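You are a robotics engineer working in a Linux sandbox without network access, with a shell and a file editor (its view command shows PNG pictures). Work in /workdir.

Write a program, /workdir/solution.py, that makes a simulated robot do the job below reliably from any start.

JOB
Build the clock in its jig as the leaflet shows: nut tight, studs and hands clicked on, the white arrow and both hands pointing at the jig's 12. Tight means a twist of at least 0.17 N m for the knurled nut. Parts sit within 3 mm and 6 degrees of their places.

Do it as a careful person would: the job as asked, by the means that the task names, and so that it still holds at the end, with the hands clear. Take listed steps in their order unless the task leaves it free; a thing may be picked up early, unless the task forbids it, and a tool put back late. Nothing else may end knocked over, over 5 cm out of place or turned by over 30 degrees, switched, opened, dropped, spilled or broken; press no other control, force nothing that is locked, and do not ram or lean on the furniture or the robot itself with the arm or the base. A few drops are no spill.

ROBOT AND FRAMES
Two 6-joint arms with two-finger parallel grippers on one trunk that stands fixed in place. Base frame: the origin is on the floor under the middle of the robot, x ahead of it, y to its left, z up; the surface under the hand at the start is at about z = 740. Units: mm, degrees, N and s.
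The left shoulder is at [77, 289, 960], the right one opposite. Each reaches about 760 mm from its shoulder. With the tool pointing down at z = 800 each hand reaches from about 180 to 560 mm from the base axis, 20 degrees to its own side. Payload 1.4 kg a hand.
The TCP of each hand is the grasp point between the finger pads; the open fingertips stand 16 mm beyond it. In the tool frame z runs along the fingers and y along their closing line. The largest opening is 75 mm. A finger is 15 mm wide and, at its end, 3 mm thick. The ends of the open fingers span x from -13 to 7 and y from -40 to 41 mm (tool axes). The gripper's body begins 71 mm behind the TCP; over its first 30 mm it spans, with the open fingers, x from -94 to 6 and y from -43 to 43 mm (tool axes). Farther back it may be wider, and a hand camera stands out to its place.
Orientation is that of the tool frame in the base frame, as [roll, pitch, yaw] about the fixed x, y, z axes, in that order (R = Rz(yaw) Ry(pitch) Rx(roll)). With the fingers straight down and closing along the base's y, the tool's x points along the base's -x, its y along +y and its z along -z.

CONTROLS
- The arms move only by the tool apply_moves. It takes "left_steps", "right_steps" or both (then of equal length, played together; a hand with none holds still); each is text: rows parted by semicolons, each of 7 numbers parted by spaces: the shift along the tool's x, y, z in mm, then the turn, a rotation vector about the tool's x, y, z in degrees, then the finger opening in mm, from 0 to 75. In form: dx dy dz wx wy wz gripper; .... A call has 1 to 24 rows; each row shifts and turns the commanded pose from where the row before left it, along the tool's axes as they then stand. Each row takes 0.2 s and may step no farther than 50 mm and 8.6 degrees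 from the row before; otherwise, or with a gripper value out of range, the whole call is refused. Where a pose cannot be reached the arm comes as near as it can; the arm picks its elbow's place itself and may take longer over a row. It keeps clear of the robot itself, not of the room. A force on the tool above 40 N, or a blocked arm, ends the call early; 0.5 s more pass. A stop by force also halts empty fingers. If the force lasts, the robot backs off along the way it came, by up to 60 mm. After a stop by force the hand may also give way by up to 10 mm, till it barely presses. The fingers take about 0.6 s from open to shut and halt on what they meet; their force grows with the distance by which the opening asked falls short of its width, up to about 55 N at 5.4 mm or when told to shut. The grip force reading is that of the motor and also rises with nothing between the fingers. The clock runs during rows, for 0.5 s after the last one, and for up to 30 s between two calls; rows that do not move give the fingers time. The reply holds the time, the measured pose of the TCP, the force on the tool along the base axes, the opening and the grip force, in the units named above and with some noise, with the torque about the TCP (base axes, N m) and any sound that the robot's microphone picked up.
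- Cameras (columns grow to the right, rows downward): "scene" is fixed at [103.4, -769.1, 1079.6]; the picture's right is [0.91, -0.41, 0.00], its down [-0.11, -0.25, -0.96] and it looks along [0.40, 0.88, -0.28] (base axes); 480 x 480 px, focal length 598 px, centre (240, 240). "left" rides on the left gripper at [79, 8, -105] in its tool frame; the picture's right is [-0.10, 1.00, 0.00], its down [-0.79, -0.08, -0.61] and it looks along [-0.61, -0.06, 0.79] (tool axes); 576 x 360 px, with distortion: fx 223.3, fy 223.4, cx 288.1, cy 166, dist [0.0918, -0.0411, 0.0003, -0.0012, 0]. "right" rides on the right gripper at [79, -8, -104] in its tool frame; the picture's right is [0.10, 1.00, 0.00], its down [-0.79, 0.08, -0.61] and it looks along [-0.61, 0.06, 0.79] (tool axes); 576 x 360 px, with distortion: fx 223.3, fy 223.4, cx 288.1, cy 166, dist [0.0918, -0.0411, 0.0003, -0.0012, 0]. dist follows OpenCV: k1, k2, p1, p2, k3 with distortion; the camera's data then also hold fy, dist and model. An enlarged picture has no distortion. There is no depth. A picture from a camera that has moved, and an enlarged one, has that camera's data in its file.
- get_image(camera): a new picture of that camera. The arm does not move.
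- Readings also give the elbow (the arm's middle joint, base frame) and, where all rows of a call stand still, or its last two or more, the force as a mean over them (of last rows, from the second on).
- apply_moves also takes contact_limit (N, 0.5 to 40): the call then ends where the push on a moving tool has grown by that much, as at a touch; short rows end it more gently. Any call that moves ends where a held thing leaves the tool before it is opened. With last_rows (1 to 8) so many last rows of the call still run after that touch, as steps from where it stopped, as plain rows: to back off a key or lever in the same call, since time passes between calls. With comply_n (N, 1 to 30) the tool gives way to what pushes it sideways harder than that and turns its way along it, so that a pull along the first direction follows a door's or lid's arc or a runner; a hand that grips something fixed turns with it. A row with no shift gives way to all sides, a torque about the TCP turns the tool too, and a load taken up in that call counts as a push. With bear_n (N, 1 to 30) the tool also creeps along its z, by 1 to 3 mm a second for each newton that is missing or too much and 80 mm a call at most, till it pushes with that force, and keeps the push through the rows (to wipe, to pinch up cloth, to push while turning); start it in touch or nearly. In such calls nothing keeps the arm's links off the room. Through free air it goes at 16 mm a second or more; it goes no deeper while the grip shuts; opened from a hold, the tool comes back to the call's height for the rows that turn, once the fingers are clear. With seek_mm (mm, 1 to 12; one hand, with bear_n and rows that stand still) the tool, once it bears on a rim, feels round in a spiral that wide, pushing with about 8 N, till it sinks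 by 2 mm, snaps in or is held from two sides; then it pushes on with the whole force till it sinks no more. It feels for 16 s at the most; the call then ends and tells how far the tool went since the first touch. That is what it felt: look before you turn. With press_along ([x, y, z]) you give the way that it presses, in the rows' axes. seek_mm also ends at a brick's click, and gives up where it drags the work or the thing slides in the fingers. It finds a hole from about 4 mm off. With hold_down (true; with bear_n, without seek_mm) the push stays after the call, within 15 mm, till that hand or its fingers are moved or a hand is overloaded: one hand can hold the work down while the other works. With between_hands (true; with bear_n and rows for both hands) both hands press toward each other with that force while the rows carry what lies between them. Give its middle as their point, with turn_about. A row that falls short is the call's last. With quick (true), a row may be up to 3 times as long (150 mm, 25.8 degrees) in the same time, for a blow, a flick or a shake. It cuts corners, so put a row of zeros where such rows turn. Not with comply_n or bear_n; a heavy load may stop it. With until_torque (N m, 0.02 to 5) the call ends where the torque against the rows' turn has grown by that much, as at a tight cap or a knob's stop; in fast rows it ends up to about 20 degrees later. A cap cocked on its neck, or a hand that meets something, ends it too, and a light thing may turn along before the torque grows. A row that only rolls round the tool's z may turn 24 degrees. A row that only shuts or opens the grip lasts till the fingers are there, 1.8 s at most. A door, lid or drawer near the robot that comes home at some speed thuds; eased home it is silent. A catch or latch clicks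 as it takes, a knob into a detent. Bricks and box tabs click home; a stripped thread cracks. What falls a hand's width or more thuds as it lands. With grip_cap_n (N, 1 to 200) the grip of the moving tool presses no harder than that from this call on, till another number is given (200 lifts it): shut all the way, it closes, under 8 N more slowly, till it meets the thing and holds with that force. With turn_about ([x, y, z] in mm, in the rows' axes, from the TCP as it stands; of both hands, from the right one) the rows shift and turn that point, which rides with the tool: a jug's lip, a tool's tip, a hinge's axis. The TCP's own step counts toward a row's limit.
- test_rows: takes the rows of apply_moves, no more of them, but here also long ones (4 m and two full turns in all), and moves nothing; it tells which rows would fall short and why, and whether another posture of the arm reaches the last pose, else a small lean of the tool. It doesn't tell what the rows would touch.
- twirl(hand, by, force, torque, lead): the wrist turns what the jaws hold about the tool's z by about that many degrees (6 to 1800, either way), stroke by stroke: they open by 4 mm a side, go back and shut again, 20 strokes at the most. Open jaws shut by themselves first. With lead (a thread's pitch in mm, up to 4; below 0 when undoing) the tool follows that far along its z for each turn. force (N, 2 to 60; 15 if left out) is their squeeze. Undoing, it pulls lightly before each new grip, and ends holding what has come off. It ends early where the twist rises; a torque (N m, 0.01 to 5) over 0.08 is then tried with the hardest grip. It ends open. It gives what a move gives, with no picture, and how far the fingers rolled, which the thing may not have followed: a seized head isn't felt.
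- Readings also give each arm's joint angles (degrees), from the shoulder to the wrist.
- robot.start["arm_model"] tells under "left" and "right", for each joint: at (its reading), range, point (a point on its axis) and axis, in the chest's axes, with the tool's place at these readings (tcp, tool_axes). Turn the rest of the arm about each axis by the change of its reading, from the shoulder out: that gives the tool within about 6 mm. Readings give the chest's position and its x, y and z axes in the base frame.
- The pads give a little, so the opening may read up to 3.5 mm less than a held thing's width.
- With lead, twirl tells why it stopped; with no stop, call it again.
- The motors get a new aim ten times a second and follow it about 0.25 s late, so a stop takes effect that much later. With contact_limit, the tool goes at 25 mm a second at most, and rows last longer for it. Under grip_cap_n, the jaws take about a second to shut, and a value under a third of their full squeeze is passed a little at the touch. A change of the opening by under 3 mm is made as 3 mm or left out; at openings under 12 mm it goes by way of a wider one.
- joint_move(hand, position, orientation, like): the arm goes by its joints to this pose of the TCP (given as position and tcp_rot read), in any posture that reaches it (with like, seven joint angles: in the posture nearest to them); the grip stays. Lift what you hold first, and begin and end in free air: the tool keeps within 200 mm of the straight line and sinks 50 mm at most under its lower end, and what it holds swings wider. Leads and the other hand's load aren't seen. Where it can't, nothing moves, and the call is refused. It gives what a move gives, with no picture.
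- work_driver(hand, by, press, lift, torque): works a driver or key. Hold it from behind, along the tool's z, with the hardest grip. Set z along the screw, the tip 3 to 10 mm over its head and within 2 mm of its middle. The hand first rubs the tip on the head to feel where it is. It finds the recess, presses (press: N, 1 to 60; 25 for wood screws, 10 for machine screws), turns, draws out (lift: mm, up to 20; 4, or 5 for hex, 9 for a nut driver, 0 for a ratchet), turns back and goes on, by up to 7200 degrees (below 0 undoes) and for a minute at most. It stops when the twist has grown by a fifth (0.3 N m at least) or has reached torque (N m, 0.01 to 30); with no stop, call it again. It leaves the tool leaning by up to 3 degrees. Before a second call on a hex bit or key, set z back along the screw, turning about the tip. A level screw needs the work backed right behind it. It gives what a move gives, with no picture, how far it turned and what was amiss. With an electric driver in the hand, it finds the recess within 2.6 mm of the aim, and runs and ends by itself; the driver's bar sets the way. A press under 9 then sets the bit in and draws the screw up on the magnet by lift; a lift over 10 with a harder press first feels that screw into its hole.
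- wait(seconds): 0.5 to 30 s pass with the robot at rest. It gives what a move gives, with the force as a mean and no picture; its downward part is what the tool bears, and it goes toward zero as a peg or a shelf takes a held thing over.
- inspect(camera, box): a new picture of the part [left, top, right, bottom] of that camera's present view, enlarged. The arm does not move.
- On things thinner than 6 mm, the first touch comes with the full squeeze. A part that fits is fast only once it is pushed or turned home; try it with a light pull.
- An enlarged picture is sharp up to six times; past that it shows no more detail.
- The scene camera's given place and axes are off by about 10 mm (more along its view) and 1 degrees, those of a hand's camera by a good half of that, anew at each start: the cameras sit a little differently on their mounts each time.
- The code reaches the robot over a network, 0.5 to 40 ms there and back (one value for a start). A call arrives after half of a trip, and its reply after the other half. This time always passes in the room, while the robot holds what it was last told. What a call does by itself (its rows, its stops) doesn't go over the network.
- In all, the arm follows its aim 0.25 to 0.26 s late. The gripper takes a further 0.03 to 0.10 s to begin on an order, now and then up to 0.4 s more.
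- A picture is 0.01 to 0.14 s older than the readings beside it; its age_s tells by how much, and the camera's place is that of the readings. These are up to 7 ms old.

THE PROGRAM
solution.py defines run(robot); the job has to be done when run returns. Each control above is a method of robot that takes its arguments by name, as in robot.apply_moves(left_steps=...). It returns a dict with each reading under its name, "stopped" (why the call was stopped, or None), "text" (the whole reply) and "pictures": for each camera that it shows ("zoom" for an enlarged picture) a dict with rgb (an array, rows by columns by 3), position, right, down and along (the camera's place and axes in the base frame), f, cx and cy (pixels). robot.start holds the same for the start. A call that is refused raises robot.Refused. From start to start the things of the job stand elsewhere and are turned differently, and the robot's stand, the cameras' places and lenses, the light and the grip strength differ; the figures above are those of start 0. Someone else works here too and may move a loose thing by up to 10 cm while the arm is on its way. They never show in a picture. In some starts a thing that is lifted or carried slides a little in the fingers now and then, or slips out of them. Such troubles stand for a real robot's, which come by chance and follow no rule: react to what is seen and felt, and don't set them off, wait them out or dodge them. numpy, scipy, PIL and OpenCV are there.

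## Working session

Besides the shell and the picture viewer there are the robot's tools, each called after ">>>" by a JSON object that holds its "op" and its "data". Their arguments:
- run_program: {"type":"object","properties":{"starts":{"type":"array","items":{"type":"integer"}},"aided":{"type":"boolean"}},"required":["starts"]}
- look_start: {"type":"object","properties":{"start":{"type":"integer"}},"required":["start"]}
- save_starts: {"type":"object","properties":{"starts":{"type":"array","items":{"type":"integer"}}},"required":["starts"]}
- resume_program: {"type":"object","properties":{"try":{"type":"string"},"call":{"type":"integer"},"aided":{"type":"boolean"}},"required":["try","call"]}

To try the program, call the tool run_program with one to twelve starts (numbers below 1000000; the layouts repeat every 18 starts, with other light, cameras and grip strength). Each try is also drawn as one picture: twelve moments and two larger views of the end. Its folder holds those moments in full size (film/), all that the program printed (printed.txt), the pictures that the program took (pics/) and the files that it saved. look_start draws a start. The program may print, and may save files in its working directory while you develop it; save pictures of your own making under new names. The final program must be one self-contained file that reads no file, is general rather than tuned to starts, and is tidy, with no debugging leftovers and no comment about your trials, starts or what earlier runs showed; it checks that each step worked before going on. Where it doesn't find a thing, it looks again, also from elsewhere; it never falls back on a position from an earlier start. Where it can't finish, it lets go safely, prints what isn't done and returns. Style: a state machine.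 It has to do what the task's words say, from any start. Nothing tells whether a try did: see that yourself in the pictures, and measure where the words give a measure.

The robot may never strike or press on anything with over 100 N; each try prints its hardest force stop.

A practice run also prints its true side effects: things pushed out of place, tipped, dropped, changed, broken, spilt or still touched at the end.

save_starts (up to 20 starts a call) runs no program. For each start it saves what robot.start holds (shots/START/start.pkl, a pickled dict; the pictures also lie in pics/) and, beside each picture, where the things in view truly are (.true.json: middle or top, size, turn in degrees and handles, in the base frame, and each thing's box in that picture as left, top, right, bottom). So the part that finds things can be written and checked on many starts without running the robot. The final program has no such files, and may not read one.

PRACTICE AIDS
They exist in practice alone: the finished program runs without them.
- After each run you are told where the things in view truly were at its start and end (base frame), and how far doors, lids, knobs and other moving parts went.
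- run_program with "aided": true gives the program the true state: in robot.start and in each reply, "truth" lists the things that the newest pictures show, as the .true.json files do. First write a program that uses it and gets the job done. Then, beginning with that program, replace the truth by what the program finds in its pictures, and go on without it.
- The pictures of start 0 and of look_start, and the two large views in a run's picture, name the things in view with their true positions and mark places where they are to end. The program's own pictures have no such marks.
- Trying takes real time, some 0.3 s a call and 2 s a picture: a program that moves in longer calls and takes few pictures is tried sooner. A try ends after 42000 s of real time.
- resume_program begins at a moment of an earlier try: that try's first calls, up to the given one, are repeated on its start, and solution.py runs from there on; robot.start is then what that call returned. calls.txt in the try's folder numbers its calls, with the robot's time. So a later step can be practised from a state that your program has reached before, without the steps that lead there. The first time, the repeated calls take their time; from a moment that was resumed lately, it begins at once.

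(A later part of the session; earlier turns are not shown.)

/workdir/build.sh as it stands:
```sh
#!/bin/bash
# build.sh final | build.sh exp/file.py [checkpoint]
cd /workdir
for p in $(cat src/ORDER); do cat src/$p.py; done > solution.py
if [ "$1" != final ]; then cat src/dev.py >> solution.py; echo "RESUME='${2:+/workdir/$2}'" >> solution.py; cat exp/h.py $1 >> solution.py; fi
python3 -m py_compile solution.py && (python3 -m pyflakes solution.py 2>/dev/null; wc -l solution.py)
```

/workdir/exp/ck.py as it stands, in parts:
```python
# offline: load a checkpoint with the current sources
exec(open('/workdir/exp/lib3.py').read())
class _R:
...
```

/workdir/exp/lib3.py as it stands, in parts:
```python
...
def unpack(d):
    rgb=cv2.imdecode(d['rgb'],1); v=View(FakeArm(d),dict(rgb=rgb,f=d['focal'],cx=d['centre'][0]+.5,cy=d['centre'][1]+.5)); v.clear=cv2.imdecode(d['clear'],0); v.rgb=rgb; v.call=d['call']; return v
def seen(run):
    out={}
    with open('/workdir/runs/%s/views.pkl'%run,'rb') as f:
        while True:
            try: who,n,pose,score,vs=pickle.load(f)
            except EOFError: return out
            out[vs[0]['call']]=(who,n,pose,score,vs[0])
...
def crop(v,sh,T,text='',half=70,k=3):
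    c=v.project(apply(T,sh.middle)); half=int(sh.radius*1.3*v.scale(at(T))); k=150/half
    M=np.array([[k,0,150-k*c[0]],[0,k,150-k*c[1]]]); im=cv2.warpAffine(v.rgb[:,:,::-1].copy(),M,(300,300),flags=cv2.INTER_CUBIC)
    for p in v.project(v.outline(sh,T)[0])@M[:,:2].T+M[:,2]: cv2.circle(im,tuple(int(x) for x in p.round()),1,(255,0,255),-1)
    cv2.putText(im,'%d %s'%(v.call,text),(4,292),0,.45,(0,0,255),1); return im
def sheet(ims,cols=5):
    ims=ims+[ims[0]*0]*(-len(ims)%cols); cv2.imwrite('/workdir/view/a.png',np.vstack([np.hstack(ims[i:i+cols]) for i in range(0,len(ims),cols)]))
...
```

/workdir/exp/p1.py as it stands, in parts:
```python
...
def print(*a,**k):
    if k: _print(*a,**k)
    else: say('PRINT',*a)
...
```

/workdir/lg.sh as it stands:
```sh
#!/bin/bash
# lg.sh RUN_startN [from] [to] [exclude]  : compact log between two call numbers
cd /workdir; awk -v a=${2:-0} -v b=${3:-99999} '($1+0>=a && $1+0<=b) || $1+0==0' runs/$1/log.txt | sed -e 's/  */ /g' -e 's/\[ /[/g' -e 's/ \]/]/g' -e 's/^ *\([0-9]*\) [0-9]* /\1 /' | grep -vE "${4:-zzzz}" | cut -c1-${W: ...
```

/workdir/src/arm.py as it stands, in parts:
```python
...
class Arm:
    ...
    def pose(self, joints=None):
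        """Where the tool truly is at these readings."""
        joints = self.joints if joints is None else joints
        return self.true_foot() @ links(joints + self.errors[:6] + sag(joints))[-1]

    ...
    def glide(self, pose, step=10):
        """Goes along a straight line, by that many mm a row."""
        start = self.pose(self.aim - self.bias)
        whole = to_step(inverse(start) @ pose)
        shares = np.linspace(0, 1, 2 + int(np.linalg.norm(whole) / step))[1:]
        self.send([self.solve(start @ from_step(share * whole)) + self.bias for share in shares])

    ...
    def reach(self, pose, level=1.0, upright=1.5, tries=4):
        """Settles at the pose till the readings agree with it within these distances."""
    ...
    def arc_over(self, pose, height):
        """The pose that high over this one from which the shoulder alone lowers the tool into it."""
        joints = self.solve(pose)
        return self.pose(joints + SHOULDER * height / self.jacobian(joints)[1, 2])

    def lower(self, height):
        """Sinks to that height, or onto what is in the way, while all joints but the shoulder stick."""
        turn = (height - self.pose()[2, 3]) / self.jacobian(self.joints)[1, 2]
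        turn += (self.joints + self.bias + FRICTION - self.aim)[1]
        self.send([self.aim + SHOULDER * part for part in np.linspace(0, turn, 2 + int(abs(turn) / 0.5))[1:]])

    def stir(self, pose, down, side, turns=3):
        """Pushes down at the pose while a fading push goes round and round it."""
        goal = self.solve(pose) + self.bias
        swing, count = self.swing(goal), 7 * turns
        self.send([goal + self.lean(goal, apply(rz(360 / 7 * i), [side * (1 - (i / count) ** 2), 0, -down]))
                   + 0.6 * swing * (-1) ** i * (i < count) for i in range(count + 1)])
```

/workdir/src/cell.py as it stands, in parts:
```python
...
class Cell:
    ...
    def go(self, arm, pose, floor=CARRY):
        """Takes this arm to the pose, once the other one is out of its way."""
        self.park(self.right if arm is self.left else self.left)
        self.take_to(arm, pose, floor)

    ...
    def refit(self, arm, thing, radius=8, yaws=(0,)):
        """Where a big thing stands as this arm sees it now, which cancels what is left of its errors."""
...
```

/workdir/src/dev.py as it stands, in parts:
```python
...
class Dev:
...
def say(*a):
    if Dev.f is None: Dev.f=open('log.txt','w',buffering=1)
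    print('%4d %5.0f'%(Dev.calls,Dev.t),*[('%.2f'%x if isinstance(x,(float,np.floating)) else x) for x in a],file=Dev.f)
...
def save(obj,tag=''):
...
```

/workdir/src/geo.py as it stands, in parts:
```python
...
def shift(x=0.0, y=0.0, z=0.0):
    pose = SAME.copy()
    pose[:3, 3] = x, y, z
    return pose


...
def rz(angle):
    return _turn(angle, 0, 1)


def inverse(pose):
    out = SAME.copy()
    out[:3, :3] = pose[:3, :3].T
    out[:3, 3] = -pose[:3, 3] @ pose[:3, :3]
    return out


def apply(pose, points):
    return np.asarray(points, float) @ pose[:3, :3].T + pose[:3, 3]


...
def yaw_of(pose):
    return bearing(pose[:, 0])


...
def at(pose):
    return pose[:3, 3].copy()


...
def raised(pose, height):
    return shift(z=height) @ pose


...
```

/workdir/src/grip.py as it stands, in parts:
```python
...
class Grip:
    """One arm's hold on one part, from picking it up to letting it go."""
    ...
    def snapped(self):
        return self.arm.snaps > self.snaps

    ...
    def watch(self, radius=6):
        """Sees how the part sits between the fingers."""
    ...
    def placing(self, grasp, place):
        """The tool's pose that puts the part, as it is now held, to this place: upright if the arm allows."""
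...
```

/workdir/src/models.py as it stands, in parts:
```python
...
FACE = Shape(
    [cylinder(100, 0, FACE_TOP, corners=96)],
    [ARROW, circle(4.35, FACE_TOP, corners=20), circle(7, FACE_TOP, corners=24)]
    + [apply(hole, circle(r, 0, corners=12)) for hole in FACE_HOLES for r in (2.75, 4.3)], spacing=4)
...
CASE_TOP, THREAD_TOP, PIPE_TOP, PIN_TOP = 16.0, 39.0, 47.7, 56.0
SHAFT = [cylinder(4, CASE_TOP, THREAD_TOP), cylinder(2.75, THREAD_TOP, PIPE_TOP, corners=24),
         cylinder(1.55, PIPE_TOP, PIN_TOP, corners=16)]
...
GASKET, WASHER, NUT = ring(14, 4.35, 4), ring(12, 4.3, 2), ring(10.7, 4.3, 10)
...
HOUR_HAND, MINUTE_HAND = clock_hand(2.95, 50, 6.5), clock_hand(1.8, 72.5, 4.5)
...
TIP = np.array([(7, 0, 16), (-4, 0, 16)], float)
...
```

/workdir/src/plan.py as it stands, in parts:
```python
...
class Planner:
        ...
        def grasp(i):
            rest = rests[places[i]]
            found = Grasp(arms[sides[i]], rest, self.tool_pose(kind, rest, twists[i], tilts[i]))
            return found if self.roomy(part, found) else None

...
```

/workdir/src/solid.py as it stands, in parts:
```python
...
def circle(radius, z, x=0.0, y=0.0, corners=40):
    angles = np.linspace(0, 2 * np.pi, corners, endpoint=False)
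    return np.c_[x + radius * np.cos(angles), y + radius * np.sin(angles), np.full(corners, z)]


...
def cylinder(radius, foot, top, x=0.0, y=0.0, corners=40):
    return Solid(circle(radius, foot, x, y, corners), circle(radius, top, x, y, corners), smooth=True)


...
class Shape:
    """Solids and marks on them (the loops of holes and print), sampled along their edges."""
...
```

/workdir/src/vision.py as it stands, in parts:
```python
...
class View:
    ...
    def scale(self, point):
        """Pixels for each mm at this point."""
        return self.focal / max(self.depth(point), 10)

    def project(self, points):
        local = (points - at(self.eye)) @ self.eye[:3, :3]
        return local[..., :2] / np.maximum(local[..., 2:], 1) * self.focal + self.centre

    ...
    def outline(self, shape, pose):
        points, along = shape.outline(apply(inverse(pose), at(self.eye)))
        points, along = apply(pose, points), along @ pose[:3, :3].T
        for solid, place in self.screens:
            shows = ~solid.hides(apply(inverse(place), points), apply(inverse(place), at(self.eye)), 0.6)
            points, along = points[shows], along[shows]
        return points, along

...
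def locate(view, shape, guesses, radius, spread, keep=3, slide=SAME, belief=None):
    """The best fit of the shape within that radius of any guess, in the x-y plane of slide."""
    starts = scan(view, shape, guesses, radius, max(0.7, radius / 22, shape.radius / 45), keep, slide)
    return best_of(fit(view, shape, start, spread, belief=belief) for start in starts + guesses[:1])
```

```bash
cd /workdir && ./lg.sh 051_start10 928 985 "plan" | head -50; echo; grep -hE "LOWER|stir|settle work_in|WORKED|snap" runs/051_start{2,8,9}/log.txt | awk '$1>660' | sed -e 's/  */ /g' | cut -c1-110 | head -60
```

```text
0 == checkpoint STATE SURVEY real 0 cpu 1
928 recognise hour hand True 0.91/0.88/1.00 [367.6 117.6 740.1] y62 l0.1
928 LEG hour hand l0 l@[368. 118. 740.] h-78 t15 > l@[565. 193. 801.] h-42 t15 face
931 reach l [-2.4 1.8 -1.4] F [-0.7 1.3 -0.2] gap 29.3
932 see look HOUR_HAND 0.86/1.00 [368.1 118.1 740.1] yaw 61.7 lean 0.0
933 reach l [0.6 -0.9 0.5] F [-1.4 0.4 0.] gap 29.3
934 see look HOUR_HAND 0.83/1.00 [367.6 117.2 740.3] yaw 61.7 lean 0.1
935 opening 0 l [368.4 118.4 760.8] F [-0.37 0.32 0.15] gap 13.9
939 reach l [-2.6 -0.6 -9.2] F [4.6 -0.8 0.4] gap 13.9
940 see look HOUR_HAND 0.81/0.83 [562. 193.2 819.7] yaw 99.1 lean 1.3
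941 see refit FACE 0.90/0.58 [566.1 195.6 783.6] yaw 91.3 lean 0.1
943 reach l [0.9 0.3 1.9] F [5.5 -1.1 -1.2] gap 13.9
944 LOWER -0.4 l [-1.5 1. 13.6] F [-6.7 1.1 -0.1] gap 13.9
945 settle work_in [0 0 0] l [4.6 -0.2 8.9] F [3.2 0. 2.2] gap 13.9
946 stir l [-10. 1.5 -8.8] F [-0.7 -0.1 0.4] gap 13.9
946 WORKED hour hand 0.0 l [-10. 1.5 3.8] F [-0.7 -0.1 0.4] gap 13.9
947 settle press [0 0 -7] l [-11.1 2.2 -5.2] F [1. -1.5 7.4] gap 13.9
948 settle press [0 0 -11] l [-11.1 2.7 -5.8] F [2. 0.4 9.3] gap 13.9
949 settle press [0 0 -15] l [-11.4 2.7 -7.3] F [-0.6 -0.3 13.8] gap 13.9
950 settle press [0 0 -19] l [-12. 3.2 -8.7] F [-0.1 0.6 16.5] gap 13.9
951 settle press [0 0 -23] l [-12. 2.8 -10.] F [-2.6 -0.4 19.5] gap 13.9
954 opening 29 l [556.1 198.7 821.5] F [-1.15 0.23 -0.22] gap 29.0
956 see refit FACE 0.90/0.58 [566.3 194.7 783.6] yaw 90.4 lean 0.0
957 see misfit HOUR_HAND 0.17/0.98 [566.3 194.7 806.9] yaw 92.5 lean 0.0
957 MISFIT hour hand None
960 recognise hour hand False 0.48/0.39/0.93 [543.8 196.1 787.9] y4 l0.0
963 recognise hour hand False 0.43/0.26/1.00 [570.2 186. 788.] y-95 l0.0

 849 1292 LOWER 1.1 r [ 0.3 -0.4 -0.9] F [-4.4 -3.7 3.4] gap 13.4
 875 1342 LOWER 2.2 l [-0.5 -0.1 16.2] F [-0.8 0.1 -0.7] gap 14.0
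 876 1344 settle work_in [0 0 0] l [2. 0.4 3. ] F [ 0.4 -0.7 -0.4] gap 14.0
 877 1346 settle work_in [0 0 0] l [2.8 0.2 3. ] F [ 3.7 -0.7 0.6] gap 14.0
 878 1348 settle work_in [0 0 0] l [ 2.6 -2. 4. ] F [ 2.1 -1. 0.3] gap 14.0
 878 1348 WORKED hour hand 0.0 l [ 2.6 -2. 2.2] F [ 2.1 -1. 0.3] gap 14.0
 879 1352 >> apply_moves heard: snap | stops so far: 2, the hardest at 40 N
 924 1434 LOWER 2.1 r [ 0.9 -0.3 0.1] F [-3.9 -4.7 0.9] gap 13.4
 948 1480 LOWER 1.7 l [-0.4 0.4 6.7] F [-2.3 1.4 0.3] gap 14.0
 949 1482 settle work_in [0 0 0] l [ 6.9 -1.6 7.8] F [0.9 0.1 1.9] gap 14.0
 950 1487 stir l [ 1.8 -1.9 -6.9] F [-3.5 0.7 -0.9] gap 14.0
 950 1487 WORKED minute hand 0.0 l [ 1.8 -1.9 -1.2] F [-3.5 0.7 -0.9] gap 14.0
 953 1496 >> apply_moves heard: snap | stops so far: 2, the hardest at 40 N
 827 1044 LOWER 1.5 l [-2.2 -0.3 15.5] F [-2.2 0.5 3. ] gap 13.3
 828 1046 settle work_in [0 0 0] l [-0.1 0.1 -0.3] F [-1. 0. -0.5] gap 13.3
 829 1048 settle work_in [0 0 0] l [0.4 0.2 1.2] F [ 0.5 -0.5 0.4] gap 13.3
 829 1048 WORKED hour hand 0.0 l [0.4 0.2 0.4] F [ 0.5 -0.5 0.4] gap 13.3
 831 1052 >> apply_moves heard: snap
 859 1097 LOWER 1.4 l [-1. -0.3 6.4] F [-1.9 -0.6 4.5] gap 13.3
 860 1099 settle work_in [0 0 0] l [ 6.1 -1.1 7.9] F [-2. 0. 0.5] gap 13.3
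 861 1104 stir l [ 1.3 -0.5 -3.7] F [ 0.7 0.5 -0.3] gap 13.3
 861 1104 WORKED minute hand 0.0 l [ 1.3 -0.5 1.7] F [ 0.7 0.5 -0.3] gap 13.3
 862 1106 >> apply_moves heard: snap
 683 1066 LOWER 2.9 l [ 1.2 -0.3 16.9] F [-0.3 -0.2 2.6] gap 13.5
 684 1068 settle work_in [0 0 0] l [ 7.1 -0.7 7.8] F [-0.5 0.3 2.4] gap 13.5
 685 1073 stir l [-15.7 4.5 -15.7] F [0. 0. 0.2] gap 13.5
 685 1073 WORKED hour hand 0.0 l [-15.7 4.5 0.2] F [0. 0. 0.2] gap 13.5
 715 1121 LOWER 0.2 l [-0.7 -0.8 14.2] F [-4. 0.2 0.3] gap 13.5
 716 1123 settle work_in [0 0 0] l [-0.9 -1.7 0.3] F [-1.2 0. 0. ] gap 13.5
 717 1125 settle work_in [0 0 0] l [ 0.3 -0.6 1.7] F [ 2.5 0. -0.8] gap 13.5
 717 1125 WORKED hour hand 0.0 l [ 0.3 -0.6 0.2] F [ 2.5 0. -0.8] gap 13.5
 718 1128 >> apply_moves heard: snap
 744 1176 LOWER 1.1 r [ 1.8 -0.7 -0.9] F [-4.5 -4.9 1.2] gap 13.3
 771 1229 LOWER 2.3 l [-0.8 -1.3 7.3] F [ 2. -0.8 0.1] gap 13.8
 772 1231 settle work_in [0 0 0] l [ 0.3 -1.6 6.5] F [-2.5 0.3 1.7] gap 13.8
 773 1236 stir l [-6. 3.3 -7.8] F [-0.2 0. -1.2] gap 13.8
 773 1236 WORKED minute hand 0.0 l [-6. 3.3 -1.5] F [-0.2 0. -1.2] gap 13.8
 835 1343 LOWER 4.8 l [ 2.6 -0.4 2.8] F [-1.2 0.6 7.6] gap 13.5
 867 1400 LOWER 1.3 l [-2. -1.3 6.3] F [0.8 1.2 0.3] gap 13.8
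 868 1402 settle work_in [0 0 0] l [1.4 1.1 7.9] F [ 1.1 -1.1 0.6] gap 13.8
 869 1407 stir l [-11.3 4.6 -9.8] F [-0.4 -0.2 1. ] gap 13.8
 869 1407 WORKED minute hand 0.0 l [-11.3 4.6 -4.5] F [-0.4 -0.2 1. ] gap 13.8
 906 1472 LOWER 2.6 l [-0.9 -0.5 7.6] F [0.4 0.7 0.9] gap 13.5
 907 1474 settle work_in [0 0 0] l [0.8 1.4 8. ] F [-2. 0. 3.2] gap 13.5
 908 1479 stir l [-12.7 3.3 -8.3] F [-4.5 0.8 -0.8] gap 13.5
 908 1479 WORKED minute hand 0.0 l [-12.7 3.3 -1.7] F [-4.5 0.8 -0.8] gap 13.5
```

```bash
cd /workdir; grep -l seek exp/*.py; grep -l "seek" runs/*/calls.txt | head; ls runs | tail -12; grep -hE "LOWER|stir|PEGGED|snap|pop|LEG" runs/050_start0/log.txt | sed -e 's/  */ /g' -e 's/\[ /[/g' | cut -c1-90 | awk '{$2="";print}' | head -120
```

```text
045_start2
046_start0
047_start0
048_start0
049_start0
050_start0
051_start1
051_start10
051_start2
051_start6
051_start8
051_start9
901  LOWER 5.5 r [321.1 -76. 775.7] F [-1.8 -1.3 5.4] gap 29.8
909  LOWER 2.0 r [1.4 -0.3 -0. ] F [0. 0.8 0.7] gap 14.6
942  LOWER 6.5 r [-0.4 0.1 4.5] F [-2. -2.3 4.6] gap 14.4
944  PEGGED False [-0.8 0.3 -0.5]
945  stir r [0.8 -0.2 -1.9] F [0.5 0. 0.5] gap 14.4
947  PEGGED True [0.5 0. -5.4]
972  LOWER 2.4 l [-1.5 -0.1 0.4] F [-2.4 0.1 0.6] gap 14.5
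974  PEGGED True [-0.4 -0.2 -3. ]
977  >> apply_moves heard: snap
978  >> apply_moves heard: pop
1002  LOWER 5.1 l [-0. 0.2 3.1] F [-0.7 1. 2.8] gap 10.4
1004  PEGGED False [-0.3 -1.3 -1. ]
1005  stir l [0.4 -0.5 -2.1] F [0.1 -0.8 -0.3] gap 10.4
1007  PEGGED True [-0.1 0.2 -4.7]
1010  >> apply_moves heard: snap
1038  LOWER 6.5 r [-0.7 -0.6 4.5] F [0.7 0.8 1.2] gap 10.4
1040  PEGGED False [0. 0. -0.4]
1041  stir r [-0.4 -0.7 -2.1] F [-0.7 -1. 2.1] gap 10.4
1043  PEGGED True [-1. 0.5 -4.8]
1046  >> apply_moves heard: snap
1075  LOWER 4.5 l [0.1 1.7 2.5] F [0.5 0.6 3.7] gap 10.6
1077  PEGGED False [1.5 0.4 -1.7]
1078  stir l [1. -0.6 -2.5] F [3. -1.2 1.8] gap 10.6
1080  PEGGED False [0. -2.1 -5.7]
1081  stir l [0.5 0. -2.5] F [1.6 -0.8 1.1] gap 10.6
1083  PEGGED True [-0.9 1.3 -9.6]
1108  LOWER 3.2 l [523.2 232.5 802.6] F [-0.3 -0.6 0.9] gap 26.8
1117  LOWER 3.1 l [-2.2 0.7 1.2] F [-2.2 -0.2 2.3] gap 10.7
1119  PEGGED True [1.4 -0.1 -3.6]
1139  >> apply_moves heard: snap
1166  LOWER 5.4 l [-0.1 0.6 3.4] F [-2.2 1. 3.6] gap 10.3
1168  PEGGED False [1.6 -0.8 -1.2]
1169  stir l [2.6 -0.3 1.7] F [-1.3 0.1 1.9] gap 10.4
1171  PEGGED False [3. -3.3 -1.3]
1172  stir l [0.3 -1.3 1.2] F [1. -0.6 0.2] gap 10.4
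1174  PEGGED False [1. -1.2 -1.7]
1180  LOWER 5.0 l [-0.6 0.4 3. ] F [-0.3 0. 3.8] gap 10.4
1182  PEGGED False [1.2 0.4 -1.2]
1183  stir l [-0.6 1.3 1.3] F [-0.3 -0.2 2.1] gap 10.4
1185  PEGGED False [2.5 1.1 -0.9]
1186  stir l [-0.7 14.3 -3.7] F [0.2 1.7 -0.2] gap 10.4
1188  PEGGED False [17.8 9.4 -7.1]
1194  LOWER 4.6 l [-0.7 0.5 2.6] F [-2.4 1.6 2.7] gap 10.4
1196  PEGGED False [0.6 1.7 -1. ]
1197  stir l [0.8 0.1 -1.7] F [1. 0. -0.1] gap 10.4
1199  PEGGED True [0.3 -0.7 -4.2]
1202  >> apply_moves heard: snap
1221  LOWER 7.5 r [397.3 13. 759.5] F [-1.6 -0.7 4.3] gap 26.2
1231  LOWER 0.4 r [-0.8 -0.8 -1.6] F [-4.3 -1.9 0.5] gap 10.6
1248  LOWER 3.4 l [445. -66.6 765.4] F [-1.2 1.3 2.6] gap 26.0
1258  LOWER 3.9 l [-1.1 -0.3 2. ] F [-0.4 -0.8 3.2] gap 10.6
1260  PEGGED False [0.2 0.4 -2.4]
1261  stir l [0.2 0.6 -0.4] F [2. 0.6 1. ] gap 10.6
1263  PEGGED True [0.7 0.3 -3.5]
1282  >> apply_moves heard: snap
1300  LOWER 3.8 l [275.9 -113.7 757.9] F [-1.8 1.3 3.4] gap 26.4
1307  LOWER 1.8 l [-0.3 0. -0.2] F [-0.3 1.1 3.1] gap 10.6
1324  LOWER 3.8 r [341.9 78. 758.5] F [-1.1 -2.2 5.3] gap 25.7
1333  LOWER 6.8 r [-0.6 -0.7 4.9] F [0.2 1.6 4.8] gap 10.6
1335  PEGGED False [-0.8 -0.9 0.3]
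1336  stir r [-0.6 1.3 0.3] F [0.2 0.4 1. ] gap 10.6
1338  PEGGED True [-0.4 0.5 -2.9]
1364  LOWER 5.2 l [-0.6 0.8 3.2] F [-0.6 0.2 1.9] gap 10.6
1366  PEGGED False [-1.3 1. -1. ]
1367  stir l [-0.1 0.7 -1.8] F [-0.2 0.1 0.4] gap 10.6
1369  PEGGED True [-0.3 -0.5 -4.5]
1372  >> apply_moves heard: snap
1477  LOWER 7.6 l [390.6 -30.2 762. ] F [-2.8 2.2 4.3] gap 26.2
1485  LOWER 4.2 l [0.3 -2. 2.5] F [-0.7 -0.5 3.6] gap 10.6
1516  LOWER 3.3 l [-0.2 -0.6 1.2] F [-2. 2.6 1.2] gap 10.8
1518  PEGGED False [0.7 -0.6 -2.8]
1519  stir l [-0.1 -0.9 -0.8] F [-2. 0.1 4. ] gap 10.8
1521  PEGGED True [0.9 -0.6 -3.2]
1540  >> apply_moves heard: snap
```

```bash
cd /workdir && cat exp/h.py; cat > exp/s1.py <<'EOF'

def _seen(s,base,place):
    s.watch(2)
    return at(inverse(s.cell.refit(s.arm,base)@place)@s.part.pose)
def _insert(s,grasp):
    arm,kind,base=s.arm,s.kind,grasp.rest.base
    place=inverse(base.pose)@grasp.rest.pose
    s.cell.go(arm,raised(grasp.pose,kind.entry+25)); goal=grasp.pose
    save((Dev.job,s,grasp),'grip')
    V=[(2,.8),(2,1.4),(3.5,1.2),(3.5,2.0)]
    for i in range(16):
        arm.glide(raised(goal,kind.entry+11),4)
        arm.reach(raised(goal,kind.entry+11),tries=1)
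        s.watch(); goal=s.placing(grasp,s.cell.refit(arm,base)@place)
        arm.reach(arm.arc_over(raised(goal,kind.entry),7),0.8,3,2)
        arm.lower(goal[2,3]+kind.entry-5)
        rd=lambda:(apply(arm.pose(),TIP[0])-apply(goal,TIP[0])).round(1)
        e=_seen(s,base,place); say('X land',i,rd(),e.round(1))
        for k in range(3):
            if e[2]<kind.entry-3: break
            d,sd=V[i%len(V)]
            arm.stir(raised(goal,kind.entry-1),d,sd)
            e=_seen(s,base,place); say('X    stir',d,sd,rd(),e.round(1))
        if s.snapped(): break
    raise KeyboardInterrupt
Grip.insert=_insert
EOF
cat exp/p1.py exp/s1.py > exp/_t.py; ./build.sh exp/_t.py runs/051_start9/ck_724.pkl
```

```text
2181 solution.py
```

>>> {"op": "resume_program", "data": {"try": "051_start9", "call": 724}}

```text
start 9: the program ran to its end; ended at 1665 s after 345 calls; force stops 0; side effects: ck minute is still touched; picture: runs/052_start9/film.png
truly, at the start (base frame, mm): clock jig middle [525.0, 245.0, 764.0], turned -54.0 degrees; clock movement middle [662.0, -6.0, 774.0], turned 99.0 degrees; rubber gasket middle [453.0, -160.0, 759.0], turned -90.0 degrees; poured clock face middle [515.0, 573.0, 782.0], turned -66.0 degrees; brass washer middle [388.0, -160.0, 758.0], turned -90.0 degrees; knurled nut middle [573.0, -56.0, 754.0], turned -42.0 degrees; quarter stud middle [322.0, 50.0, 748.0], turned 104.0 degrees; hour stud middle [415.0, -16.0, 759.0], turned -90.0 degrees; hour stud middle [504.0, -66.0, 755.0], turned 178.0 degrees; quarter stud middle [311.0, -87.0, 748.0], turned -147.0 degrees; hour stud middle [509.0, 75.0, 746.0], turned -61.0 degrees; hour stud middle [334.0, -1.0, 746.0], turned -148.0 degrees; quarter stud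 middle [415.0, -60.0, 759.0], turned -90.0 degrees; hour stud middle [459.0, -104.0, 759.0], turned -90.0 degrees; hour stud middle [430.0, 73.0, 746.0], turned -58.0 degrees; quarter stud middle [508.0, -24.0, 757.0], turned -134.0 degrees
truly, at the end (base frame, mm): clock jig middle [525.0, 245.0, 764.0], turned -54.0 degrees; clock movement middle [523.0, 244.0, 790.0], turned -54.0 degrees; rubber gasket middle [516.0, 239.0, 780.0], turned -35.0 degrees; poured clock face middle [517.0, 240.0, 785.0], turned -54.0 degrees; brass washer middle [516.0, 240.0, 789.0], turned -74.0 degrees; knurled nut middle [517.0, 239.0, 795.0], turned -30.0 degrees; quarter stud middle [322.0, 50.0, 748.0], turned 104.0 degrees; hour stud middle [415.0, -16.0, 759.0], turned -90.0 degrees; hour stud middle [504.0, -68.0, 755.0], turned -97.0 degrees; quarter stud middle [311.0, -87.0, 748.0], turned -147.0 degrees; hour stud middle [509.0, 75.0, 746.0], turned -61.0 degrees; hour stud middle [334.0, -1.0, 746.0], turned -148.0 degrees; quarter stud middle [415.0, -60.0, 759.0], turned -90.0 degrees; hour stud middle [459.0, -104.0, 759.0], turned -90.0 degrees; hour stud middle [430.0, 73.0, 746.0], turned -58.0 degrees; quarter stud middle [508.0, -24.0, 757.0], turned -134.0 degrees
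```

```bash
cd /workdir && ./lg.sh 052_start9 | grep -E " X |checkpoint|heard"
```

```text
724 == checkpoint STATE MINUTE_HAND real 919 cpu 1
724 == checkpoint install minute hand real 919 cpu 1
783 == checkpoint grip real 998 cpu 7
792 X land 0 [-0.4 0.4 6.5] [0.3 1.5 7.1]
795 X stir 2 0.80 [-0.2 2.8 6.6] [2.4 3.4 7.1]
798 X stir 2 0.80 [0.5 1. 6.7] [2. 1.9 7.]
801 X stir 2 0.80 [-0.7 2.3 6.7] [1.6 3.5 6.9]
810 X land 1 [-0.3 0.4 6.1] [-0.3 0.2 6.7]
813 X stir 2 1.40 [-0.5 1. 6.4] [0.8 1.9 6.9]
816 X stir 2 1.40 [-1.1 3.6 6.2] [2.1 4.5 6.6]
819 X stir 2 1.40 [-5.8 2.3 0.7] [-2.6 7.6 1.]
848 == checkpoint grip real 1127 cpu 10
857 X land 0 [-1.1 1. 7.] [0.9 2.3 7.1]
860 X stir 2 0.80 [-0.3 0.9 7.4] [1.7 1.4 6.8]
863 X stir 2 0.80 [-1.5 0.3 6.9] [0.1 1.2 6.5]
866 X stir 2 0.80 [-2.6 1.2 7.1] [0.4 2.7 6.4]
875 X land 1 [-0.3 -0.6 6.1] [-0.7 -0.8 6.3]
878 X stir 2 1.40 [-0.8 -0.5 2.8] [-0.9 -1.5 1.9]
886 X land 2 [-0.9 0.3 6.8] [-0.2 0.7 7.1]
889 X stir 3.50 1.20 [-1.7 0.3 6.8] [0.1 1.4 6.9]
892 X stir 3.50 1.20 [-0.6 -0.1 0.] [-0.3 -0.8 -0.]
901 X land 3 [-0.3 0.6 6.8] [0.2 -0.2 6.8]
904 X stir 3.50 2.00 [-0.8 -0.8 0.6] [-0.7 -1. -0.1]
913 X land 4 [-0.5 0.3 6.1] [-0.3 -0.6 5.9]
916 X stir 2 0.80 [-0.2 -1.2 0.2] [-0.5 -1.5 -0.4]
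925 X land 5 [-0.7 0. 6.1] [-0.3 -0.9 6.1]
928 X stir 2 1.40 [-0.7 -0.8 1.3] [-0.4 -1.3 0.5]
937 X land 6 [0. 0.4 6.4] [0.5 -1. 6.4]
940 X stir 3.50 1.20 [-1. -0.5 0.3] [-0.5 -1.2 -0.2]
949 X land 7 [0.4 0.7 6.9] [1. -1. 6.6]
952 X stir 3.50 2.00 [-1.4 0.9 6.9] [0.8 1. 6.2]
955 X stir 3.50 2.00 [-2. 2.3 6.9] [1.6 2.6 5.8]
958 X stir 3.50 2.00 [-0.2 2. 6.7] [2.6 1. 5.7]
967 X land 8 [-1. 1. 6.5] [0. 0.1 6.3]
970 X stir 2 0.80 [-0.9 0.3 0.9] [-0.1 -1.2 -0.1]
979 X land 9 [1.4 1.9 7.7] [1.7 -0.9 7.1]
982 X stir 2 1.40 [-0.2 -0.7 1.4] [-0.7 -1.6 -0.1]
991 X land 10 [-0.7 -0.7 5.6] [-0.2 -0.7 5.3]
994 X stir 3.50 1.20 [-0.1 -0.7 0.1] [-0.3 -1.4 -0.4]
1003 X land 11 [-1.9 0.7 6.5] [0.1 2.4 6.6]
1006 X stir 3.50 2.00 [-2.1 2.3 6.6] [0.6 2.9 5.8]
1009 X stir 3.50 2.00 [-4.1 2.1 6.5] [-0.4 4.8 5.5]
1012 X stir 3.50 2.00 [-2.4 1.9 6.7] [1.4 3.6 5.2]
1021 X land 12 [0.3 1.3 6.8] [1.1 0.3 6.6]
1024 X stir 2 0.80 [-0.8 -1.3 1.4] [-0.3 -1.6 -0.5]
1033 X land 13 [-1.7 -0.3 6.6] [-0.9 -0.1 6.2]
1036 X stir 2 1.40 [-0.7 -1.1 1.8] [-0.4 -1.6 0.5]
1045 X land 14 [-0.6 1.4 7.] [1.4 1. 6.6]
1048 X stir 3.50 1.20 [-0.8 0.5 6.8] [1.4 0.7 6.]
1051 X stir 3.50 1.20 [-0.6 1.7 6.9] [1.5 0.4 5.8]
1054 X stir 3.50 1.20 [-0.5 1.2 7.] [1.7 0. 5.6]
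1063 X land 15 [-0.8 0.8 6.2] [0.1 0.3 6.2]
1066 X stir 3.50 2.00 [-1. 1.7 6.2] [1. 1.6 6.]
1069 X stir 3.50 2.00 [0.3 0.9 -0.2] [-0.3 -1.5 -0.9]
```

```bash
cd /workdir
cat > exp/s2.py <<'EOF'
exec(open('/workdir/exp/lib3.py').read())
S=seen('052_start9'); ims=[]
ks=sorted(k for k in S if 903<k<932)
print([(k,S[k][1]) for k in ks])
TOP=Shape([cylinder(2.75, THREAD_TOP, PIPE_TOP, corners=24),cylinder(1.55, PIPE_TOP, PIN_TOP, corners=16)])
for k in ks:
    if S[k][1]=='MINUTE_HAND' and k+1 in S:
        v=unpack(S[k][4]); F=S[k+1][2]; T=F@shift(z=-20)
        c=v.project(apply(T,[0,0,58.])); half=22*v.scale(at(T)); kk=200/half
        M=np.array([[kk,0,200-kk*c[0]],[0,kk,200-kk*c[1]]]); im=cv2.warpAffine(v.rgb[:,:,::-1].copy(),M,(400,400),flags=cv2.INTER_CUBIC)
        for sh,TT,col in((TOP,T,(0,0,255)),(MINUTE_HAND,S[k][2],(255,0,255))):
            for p in v.project(v.outline(sh,TT)[0])@M[:,:2].T+M[:,2]: cv2.circle(im,tuple(int(x) for x in p.round()),1,col,-1)
        cv2.putText(im,'%d s%.1f'%(k,v.scale(at(T))),(4,392),0,.5,(0,0,255),1); ims.append(im)
sheet(ims[:6],3)
EOF
python3 exp/s2.py
```

```text
[(904, 'FACE'), (907, 'MINUTE_HAND'), (908, 'FACE'), (912, 'MINUTE_HAND'), (913, 'FACE'), (915, 'MINUTE_HAND'), (916, 'FACE'), (919, 'MINUTE_HAND'), (920, 'FACE'), (924, 'MINUTE_HAND'), (925, 'FACE'), (927, 'MINUTE_HAND'), (928, 'FACE'), (931, 'MINUTE_HAND')]
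```

View /workdir/view/a.png

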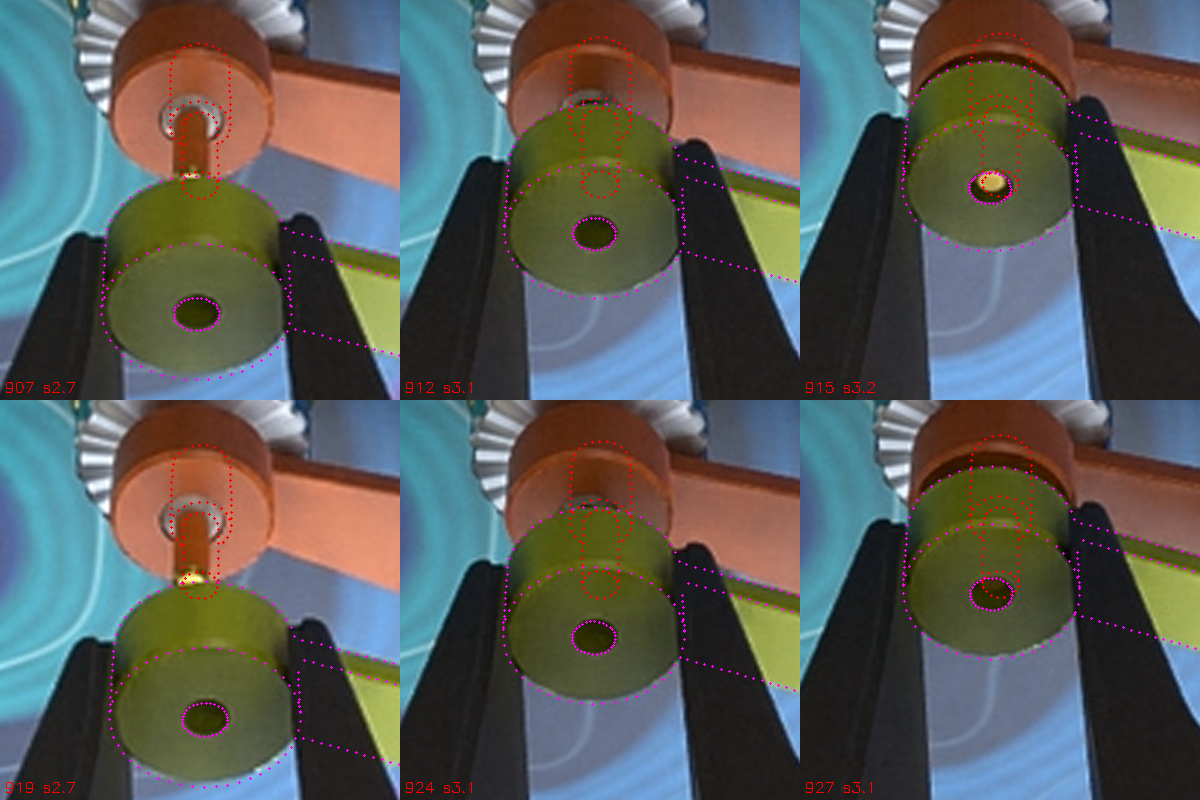

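```bash
cd /workdir && ./lg.sh 052_start9 817 828 "plan" | head -14; cat > exp/s3.py <<'EOF'
exec(open('/workdir/exp/lib3.py').read())
SP=Shape(SHAFT,spacing=0.8)
ims=[]
for run in ['052_start9','051_start1','051_start2','051_start8','051_start9','051_start10','051_start6']:
  S=seen(run); n=0
  for k in sorted(S):
    if S[k][1] in('MINUTE_HAND','HOUR_HAND','NUT','WASHER') and S[k][0]=='look' and k+1 in S and S[k+1][1]=='FACE':
        nm=S[k][1]; F=S[k+1][2]; T=F@shift(z=-21); e=at(inverse(T)@S[k][2])
        if e[2]<PIN_TOP+5 or n>5: continue
        n+=1
        v=unpack(S[k][4]); J=F@rz(yaw_of(S[k][2])-yaw_of(F))
        v.screens=[(s,S[k][2]) for s in globals()[nm].solids]+[(FACE.solids[0],F)]
        if nm!='WASHER': v.screens+=[(WASHER.solids[0],F@shift(z=6))]
        if 'HAND' in nm: v.screens+=[(NUT.solids[0],F@shift(z=8))]
        if nm=='MINUTE_HAND': v.screens+=[(s,J@shift(z=19)) for s in HOUR_HAND.solids]
        m=locate(v,SP,[T],2,[1,1,.5,.1,.1,.1])
        print(run,k,nm,'%.2f %.2f'%(m.score,m.seen),(at(m.pose)-at(T)).round(1),'h %.0f'%(e[2]-PIN_TOP))
        if n%3==1: ims.append(crop(v,SP,m.pose,nm))
sheet(ims[:12],4)
EOF
python3 exp/s3.py
```

```text
817 stir l [-6. 1.3 -6.5] F [-2.7 0.6 -1.] gap 11.7
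818 see look MINUTE_HAND 0.89/0.89 [519.3 239.8 811.8] yaw 36.2 lean 3.0
819 see refit FACE 0.93/0.60 [525.9 235.2 782.8] yaw 35.3 lean 0.1
819 X stir 2 1.40 [-5.8 2.3 0.7] [-2.6 7.6 1.]
821 reach l [0.5 0.8 -1.5] F [1.8 0.2 -0.8] gap 11.7
822 see look MINUTE_HAND 0.89/0.90 [525.5 239.3 828.3] yaw 36.2 lean 1.8
823 see refit FACE 0.93/0.59 [525.3 235.4 783.] yaw 35.3 lean 0.0
823 PRINT Trying again: the minute hand has turned too far between the fingers.
827 see look MINUTE_HAND 0.90/0.90 [394.7 89.6 782.8] yaw 87.6 lean 3.1
828 reach l [-1.2 0.8 -0.5] F [-1.3 0.2 0.2] gap 11.7
052_start9 786 MINUTE_HAND 0.70 0.20 [-0.6 -0.7  0. ] h 11
052_start9 804 MINUTE_HAND 0.81 0.31 [-0.6 -0.6  0. ] h 14
052_start9 822 MINUTE_HAND 0.71 0.20 [-0.6 -0.7  0. ] h 10
052_start9 851 MINUTE_HAND 0.76 0.31 [-0.5 -1.2 -0. ] h 10
052_start9 869 MINUTE_HAND 0.76 0.31 [-0.4 -0.7  0. ] h 14
052_start9 881 MINUTE_HAND 0.76 0.31 [-0.2 -0.9 -0. ] h 13
051_start1 390 WASHER 0.63 0.62 [-0.3  0.  -0. ] h 10
051_start1 416 NUT 0.62 0.58 [ 0.8  0.5 -0. ] h 7
051_start2 457 WASHER 0.61 0.65 [-0.6 -0.1  0. ] h 10
051_start2 523 NUT 0.74 0.38 [-0.2 -0.1 -0. ] h 8
051_start2 871 HOUR_HAND 0.76 0.44 [ 1.9 -0.4 -0.1] h 12
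051_start2 945 MINUTE_HAND 0.74 0.31 [ 2.1 -0.5  0. ] h 8
051_start8 482 WASHER 0.64 0.69 [-0.3  0.  -0.1] h 13
051_start8 507 NUT 0.74 0.44 [-0.1  0.1 -0. ] h 11
051_start8 823 HOUR_HAND 0.66 0.62 [-0.1 -0.6 -0. ] h 9
051_start8 855 MINUTE_HAND 0.74 0.31 [ 1.3 -0.6 -0. ] h 8
051_start9 487 WASHER 0.71 0.46 [-0.3  0.1 -0.1] h 12
051_start9 548 NUT 0.67 0.50 [-0.1 -0.1 -0. ] h 8
051_start9 679 HOUR_HAND 0.63 0.63 [-0.8 -0.5 -0. ] h 11
051_start9 712 HOUR_HAND 0.71 0.63 [-0.2 -0.8 -0. ] h 9
051_start9 767 MINUTE_HAND 0.73 0.28 [-0.5 -0.3  0.1] h 10
051_start9 863 MINUTE_HAND 0.51 0.01 [ 1.3  1.5 -0. ] h 8
051_start10 557 WASHER 0.68 0.49 [-0.2 -0.1 -0.1] h 9
051_start10 608 NUT 0.80 0.39 [-0.1  0.5 -0.1] h 15
051_start6 564 WASHER 0.55 0.59 [-0.1 -0.1 -0.1] h 7
051_start6 598 WASHER 0.61 0.66 [ 0.2 -0.1  0. ] h 8
051_start6 625 NUT 0.71 0.36 [-0.1 -0.2  0. ] h 10
```

View /workdir/view/a.png

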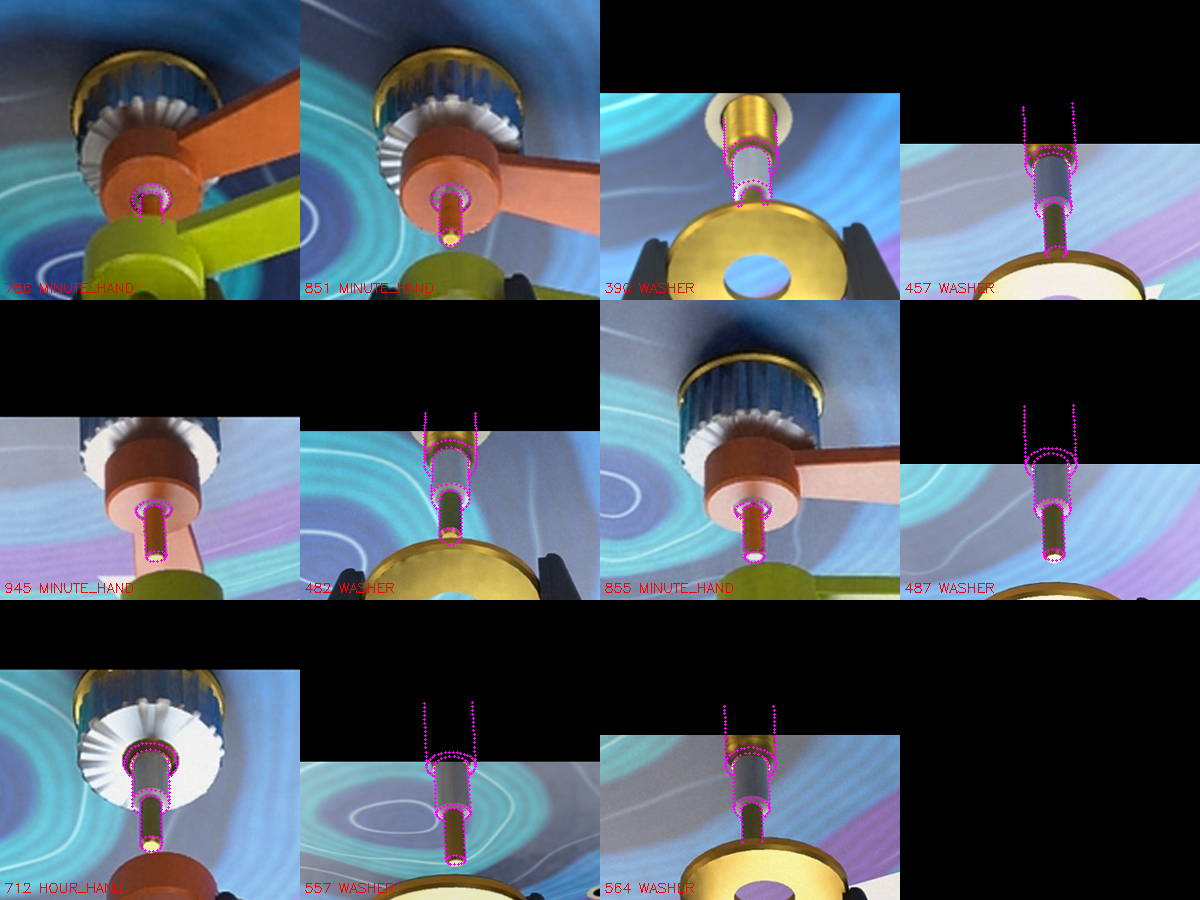

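```bash
cd /workdir && ls runs/051_start2 runs/051_start2/film | head -50; ./lg.sh 051_start2 760 830 "plan|reach" | tail -50
```

```text
runs/051_start2:
calls.txt
ck_0.pkl
ck_1019.pkl
ck_1168.pkl
ck_217.pkl
ck_266.pkl
ck_321.pkl
ck_373.pkl
ck_415.pkl
ck_468.pkl
ck_536.pkl
ck_666.pkl
ck_780.pkl
ck_830.pkl
ck_885.pkl
ck_89.pkl
ck_959.pkl
film
film.png
log.txt
o
pics
printed.txt
solution.py
views.pkl

runs/051_start2/film:
00_0s.png
01_47s.png
02_95s.png
03_161s.png
04_252s.png
05_403s.png
06_558s.png
07_732s.png
08_909s.png
09_1121s.png
10_1379s.png
11_1691s.png
794 >> apply_moves stops so far: 2, the hardest at 40 N
794 opening 0 l [609.7 180.2 812.1] F [2.58 -1. 0.39] gap 20.2
795 >> apply_moves stops so far: 2, the hardest at 40 N
796 >> apply_moves stops so far: 2, the hardest at 40 N
796 opening 36 l [609.1 188.6 809.9] F [-0.08 -0.31 0.62] gap 35.0
797 >> apply_moves stops so far: 2, the hardest at 40 N
798 >> apply_moves stops so far: 2, the hardest at 40 N
799 >> apply_moves stops so far: 2, the hardest at 40 N
799 opening 0 l [610. 179.1 813.6] F [-0.55 0.34 0.39] gap 20.7
800 >> apply_moves stops so far: 2, the hardest at 40 N
801 >> apply_moves stops so far: 2, the hardest at 40 N
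801 opening 36 l [611.8 188.4 812.5] F [0.17 -0.23 0.68] gap 35.6
802 >> apply_moves stops so far: 2, the hardest at 40 N
803 >> apply_moves stops so far: 2, the hardest at 40 N
804 >> apply_moves stops so far: 2, the hardest at 40 N
804 opening 0 l [610.2 180.6 813.] F [1.25 -0.62 0.1] gap 20.7
805 >> apply_moves stops so far: 2, the hardest at 40 N | stopped in row 14 (left hand): the torque grew by the amount asked; the commanded pose is now the measured one
806 >> joint_move stops so far: 2, the hardest at 40 N
807 >> apply_moves stops so far: 2, the hardest at 40 N
807 opening 36 l [610.6 184.2 812.4] F [-0.46 0.1 0.22] gap 35.0
808 >> apply_moves stops so far: 2, the hardest at 40 N
809 >> apply_moves stops so far: 2, the hardest at 40 N
810 >> apply_moves stops so far: 2, the hardest at 40 N
810 opening 0 l [609.3 180.6 811.] F [1.73 -0.73 0.27] gap 19.9
811 >> apply_moves stops so far: 2, the hardest at 40 N | stopped in row 3 (left hand): the torque grew by the amount asked; the commanded pose is now the measured one
812 >> joint_move stops so far: 2, the hardest at 40 N
813 >> apply_moves stops so far: 2, the hardest at 40 N
813 opening 36 l [608.8 180.3 810.9] F [0.34 -0.14 -0.11] gap 35.3
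814 >> apply_moves stops so far: 2, the hardest at 40 N
815 >> apply_moves stops so far: 2, the hardest at 40 N
816 see refit FACE 0.88/0.61 [611.4 184.2 783.7] yaw -9.4 lean 0.2
817 see misfit NUT 0.47/0.94 [611.5 184.2 791.4] yaw -9.7 lean 0.2
817 MISFIT nut [0.06 -0.06 -0.28 0.01 0.01 -0.34]
818 >> apply_moves stops so far: 2, the hardest at 40 N
819 >> joint_move stops so far: 2, the hardest at 40 N
820 see view_face FACE 0.81/0.92 [611.3 185. 783.2] yaw -9.3 lean 0.2
821 see view_face FACE 0.87/0.69 [610.8 183.4 782.9] yaw -9.4 lean 0.1
822 >> apply_moves stops so far: 2, the hardest at 40 N
823 >> joint_move stops so far: 2, the hardest at 40 N
824 see view_face FACE 0.86/0.93 [611.2 183.2 783.9] yaw -9.5 lean 0.2
825 see view_face FACE 0.90/0.78 [611.2 183.2 784.] yaw -9.5 lean 0.2
826 >> apply_moves stops so far: 2, the hardest at 40 N
827 >> joint_move stops so far: 2, the hardest at 40 N
828 see view_face FACE 0.86/0.93 [611.3 185. 783.] yaw -9.3 lean 0.1
829 see view_face FACE 0.89/0.73 [611.2 184.9 782.9] yaw -9.3 lean 0.1
830 see refit JIG 0.64/0.40 [613.4 182. 737.6] yaw -0.5 lean 0.3
830 == checkpoint STATE QUARTER_STUDS real 1331 cpu 111
830 == checkpoint STATE HOUR_STUDS real 1331 cpu 111
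830 == checkpoint STATE HOUR_HAND real 1331 cpu 111
830 == checkpoint install hour hand real 1331 cpu 111
```

```bash
cd /workdir; cat > exp/s4.py <<'EOF'
exec(open('/workdir/exp/lib3.py').read())
SP=Shape(SHAFT,spacing=0.8); ims=[]
for run in ['051_start2','051_start8','051_start1','051_start10']:
  S=seen(run); n=0
  for k in sorted(S):
    if S[k][1]=='NUT' and S[k][0]=='misfit' and S[k-1][1]=='FACE':
        n+=1
        if n>3: continue
        F=S[k-1][2]; T=F@shift(z=-21); v=unpack(S[k][4])
        c=v.project(apply(T,[0,0,38.])); half=24*v.scale(at(T)); kk=150/half
        M=np.array([[kk,0,150-kk*c[0]],[0,kk,150-kk*c[1]]]); im=cv2.warpAffine(v.rgb[:,:,::-1].copy(),M,(300,300),flags=cv2.INTER_CUBIC)
        for sh,TT,col in((SP,T,(0,0,255)),(WASHER,F@shift(z=6),(255,0,255))):
            for p in v.project(v.outline(sh,TT)[0])@M[:,:2].T+M[:,2]: cv2.circle(im,tuple(int(x) for x in p.round()),0,col,-1)
        cv2.putText(im,'%s %d'%(run[4:],k),(4,292),0,.5,(0,0,255),1); ims.append(im)
sheet(ims[:12],4)
EOF
python3 exp/s4.py
```

```text
(no output)
```

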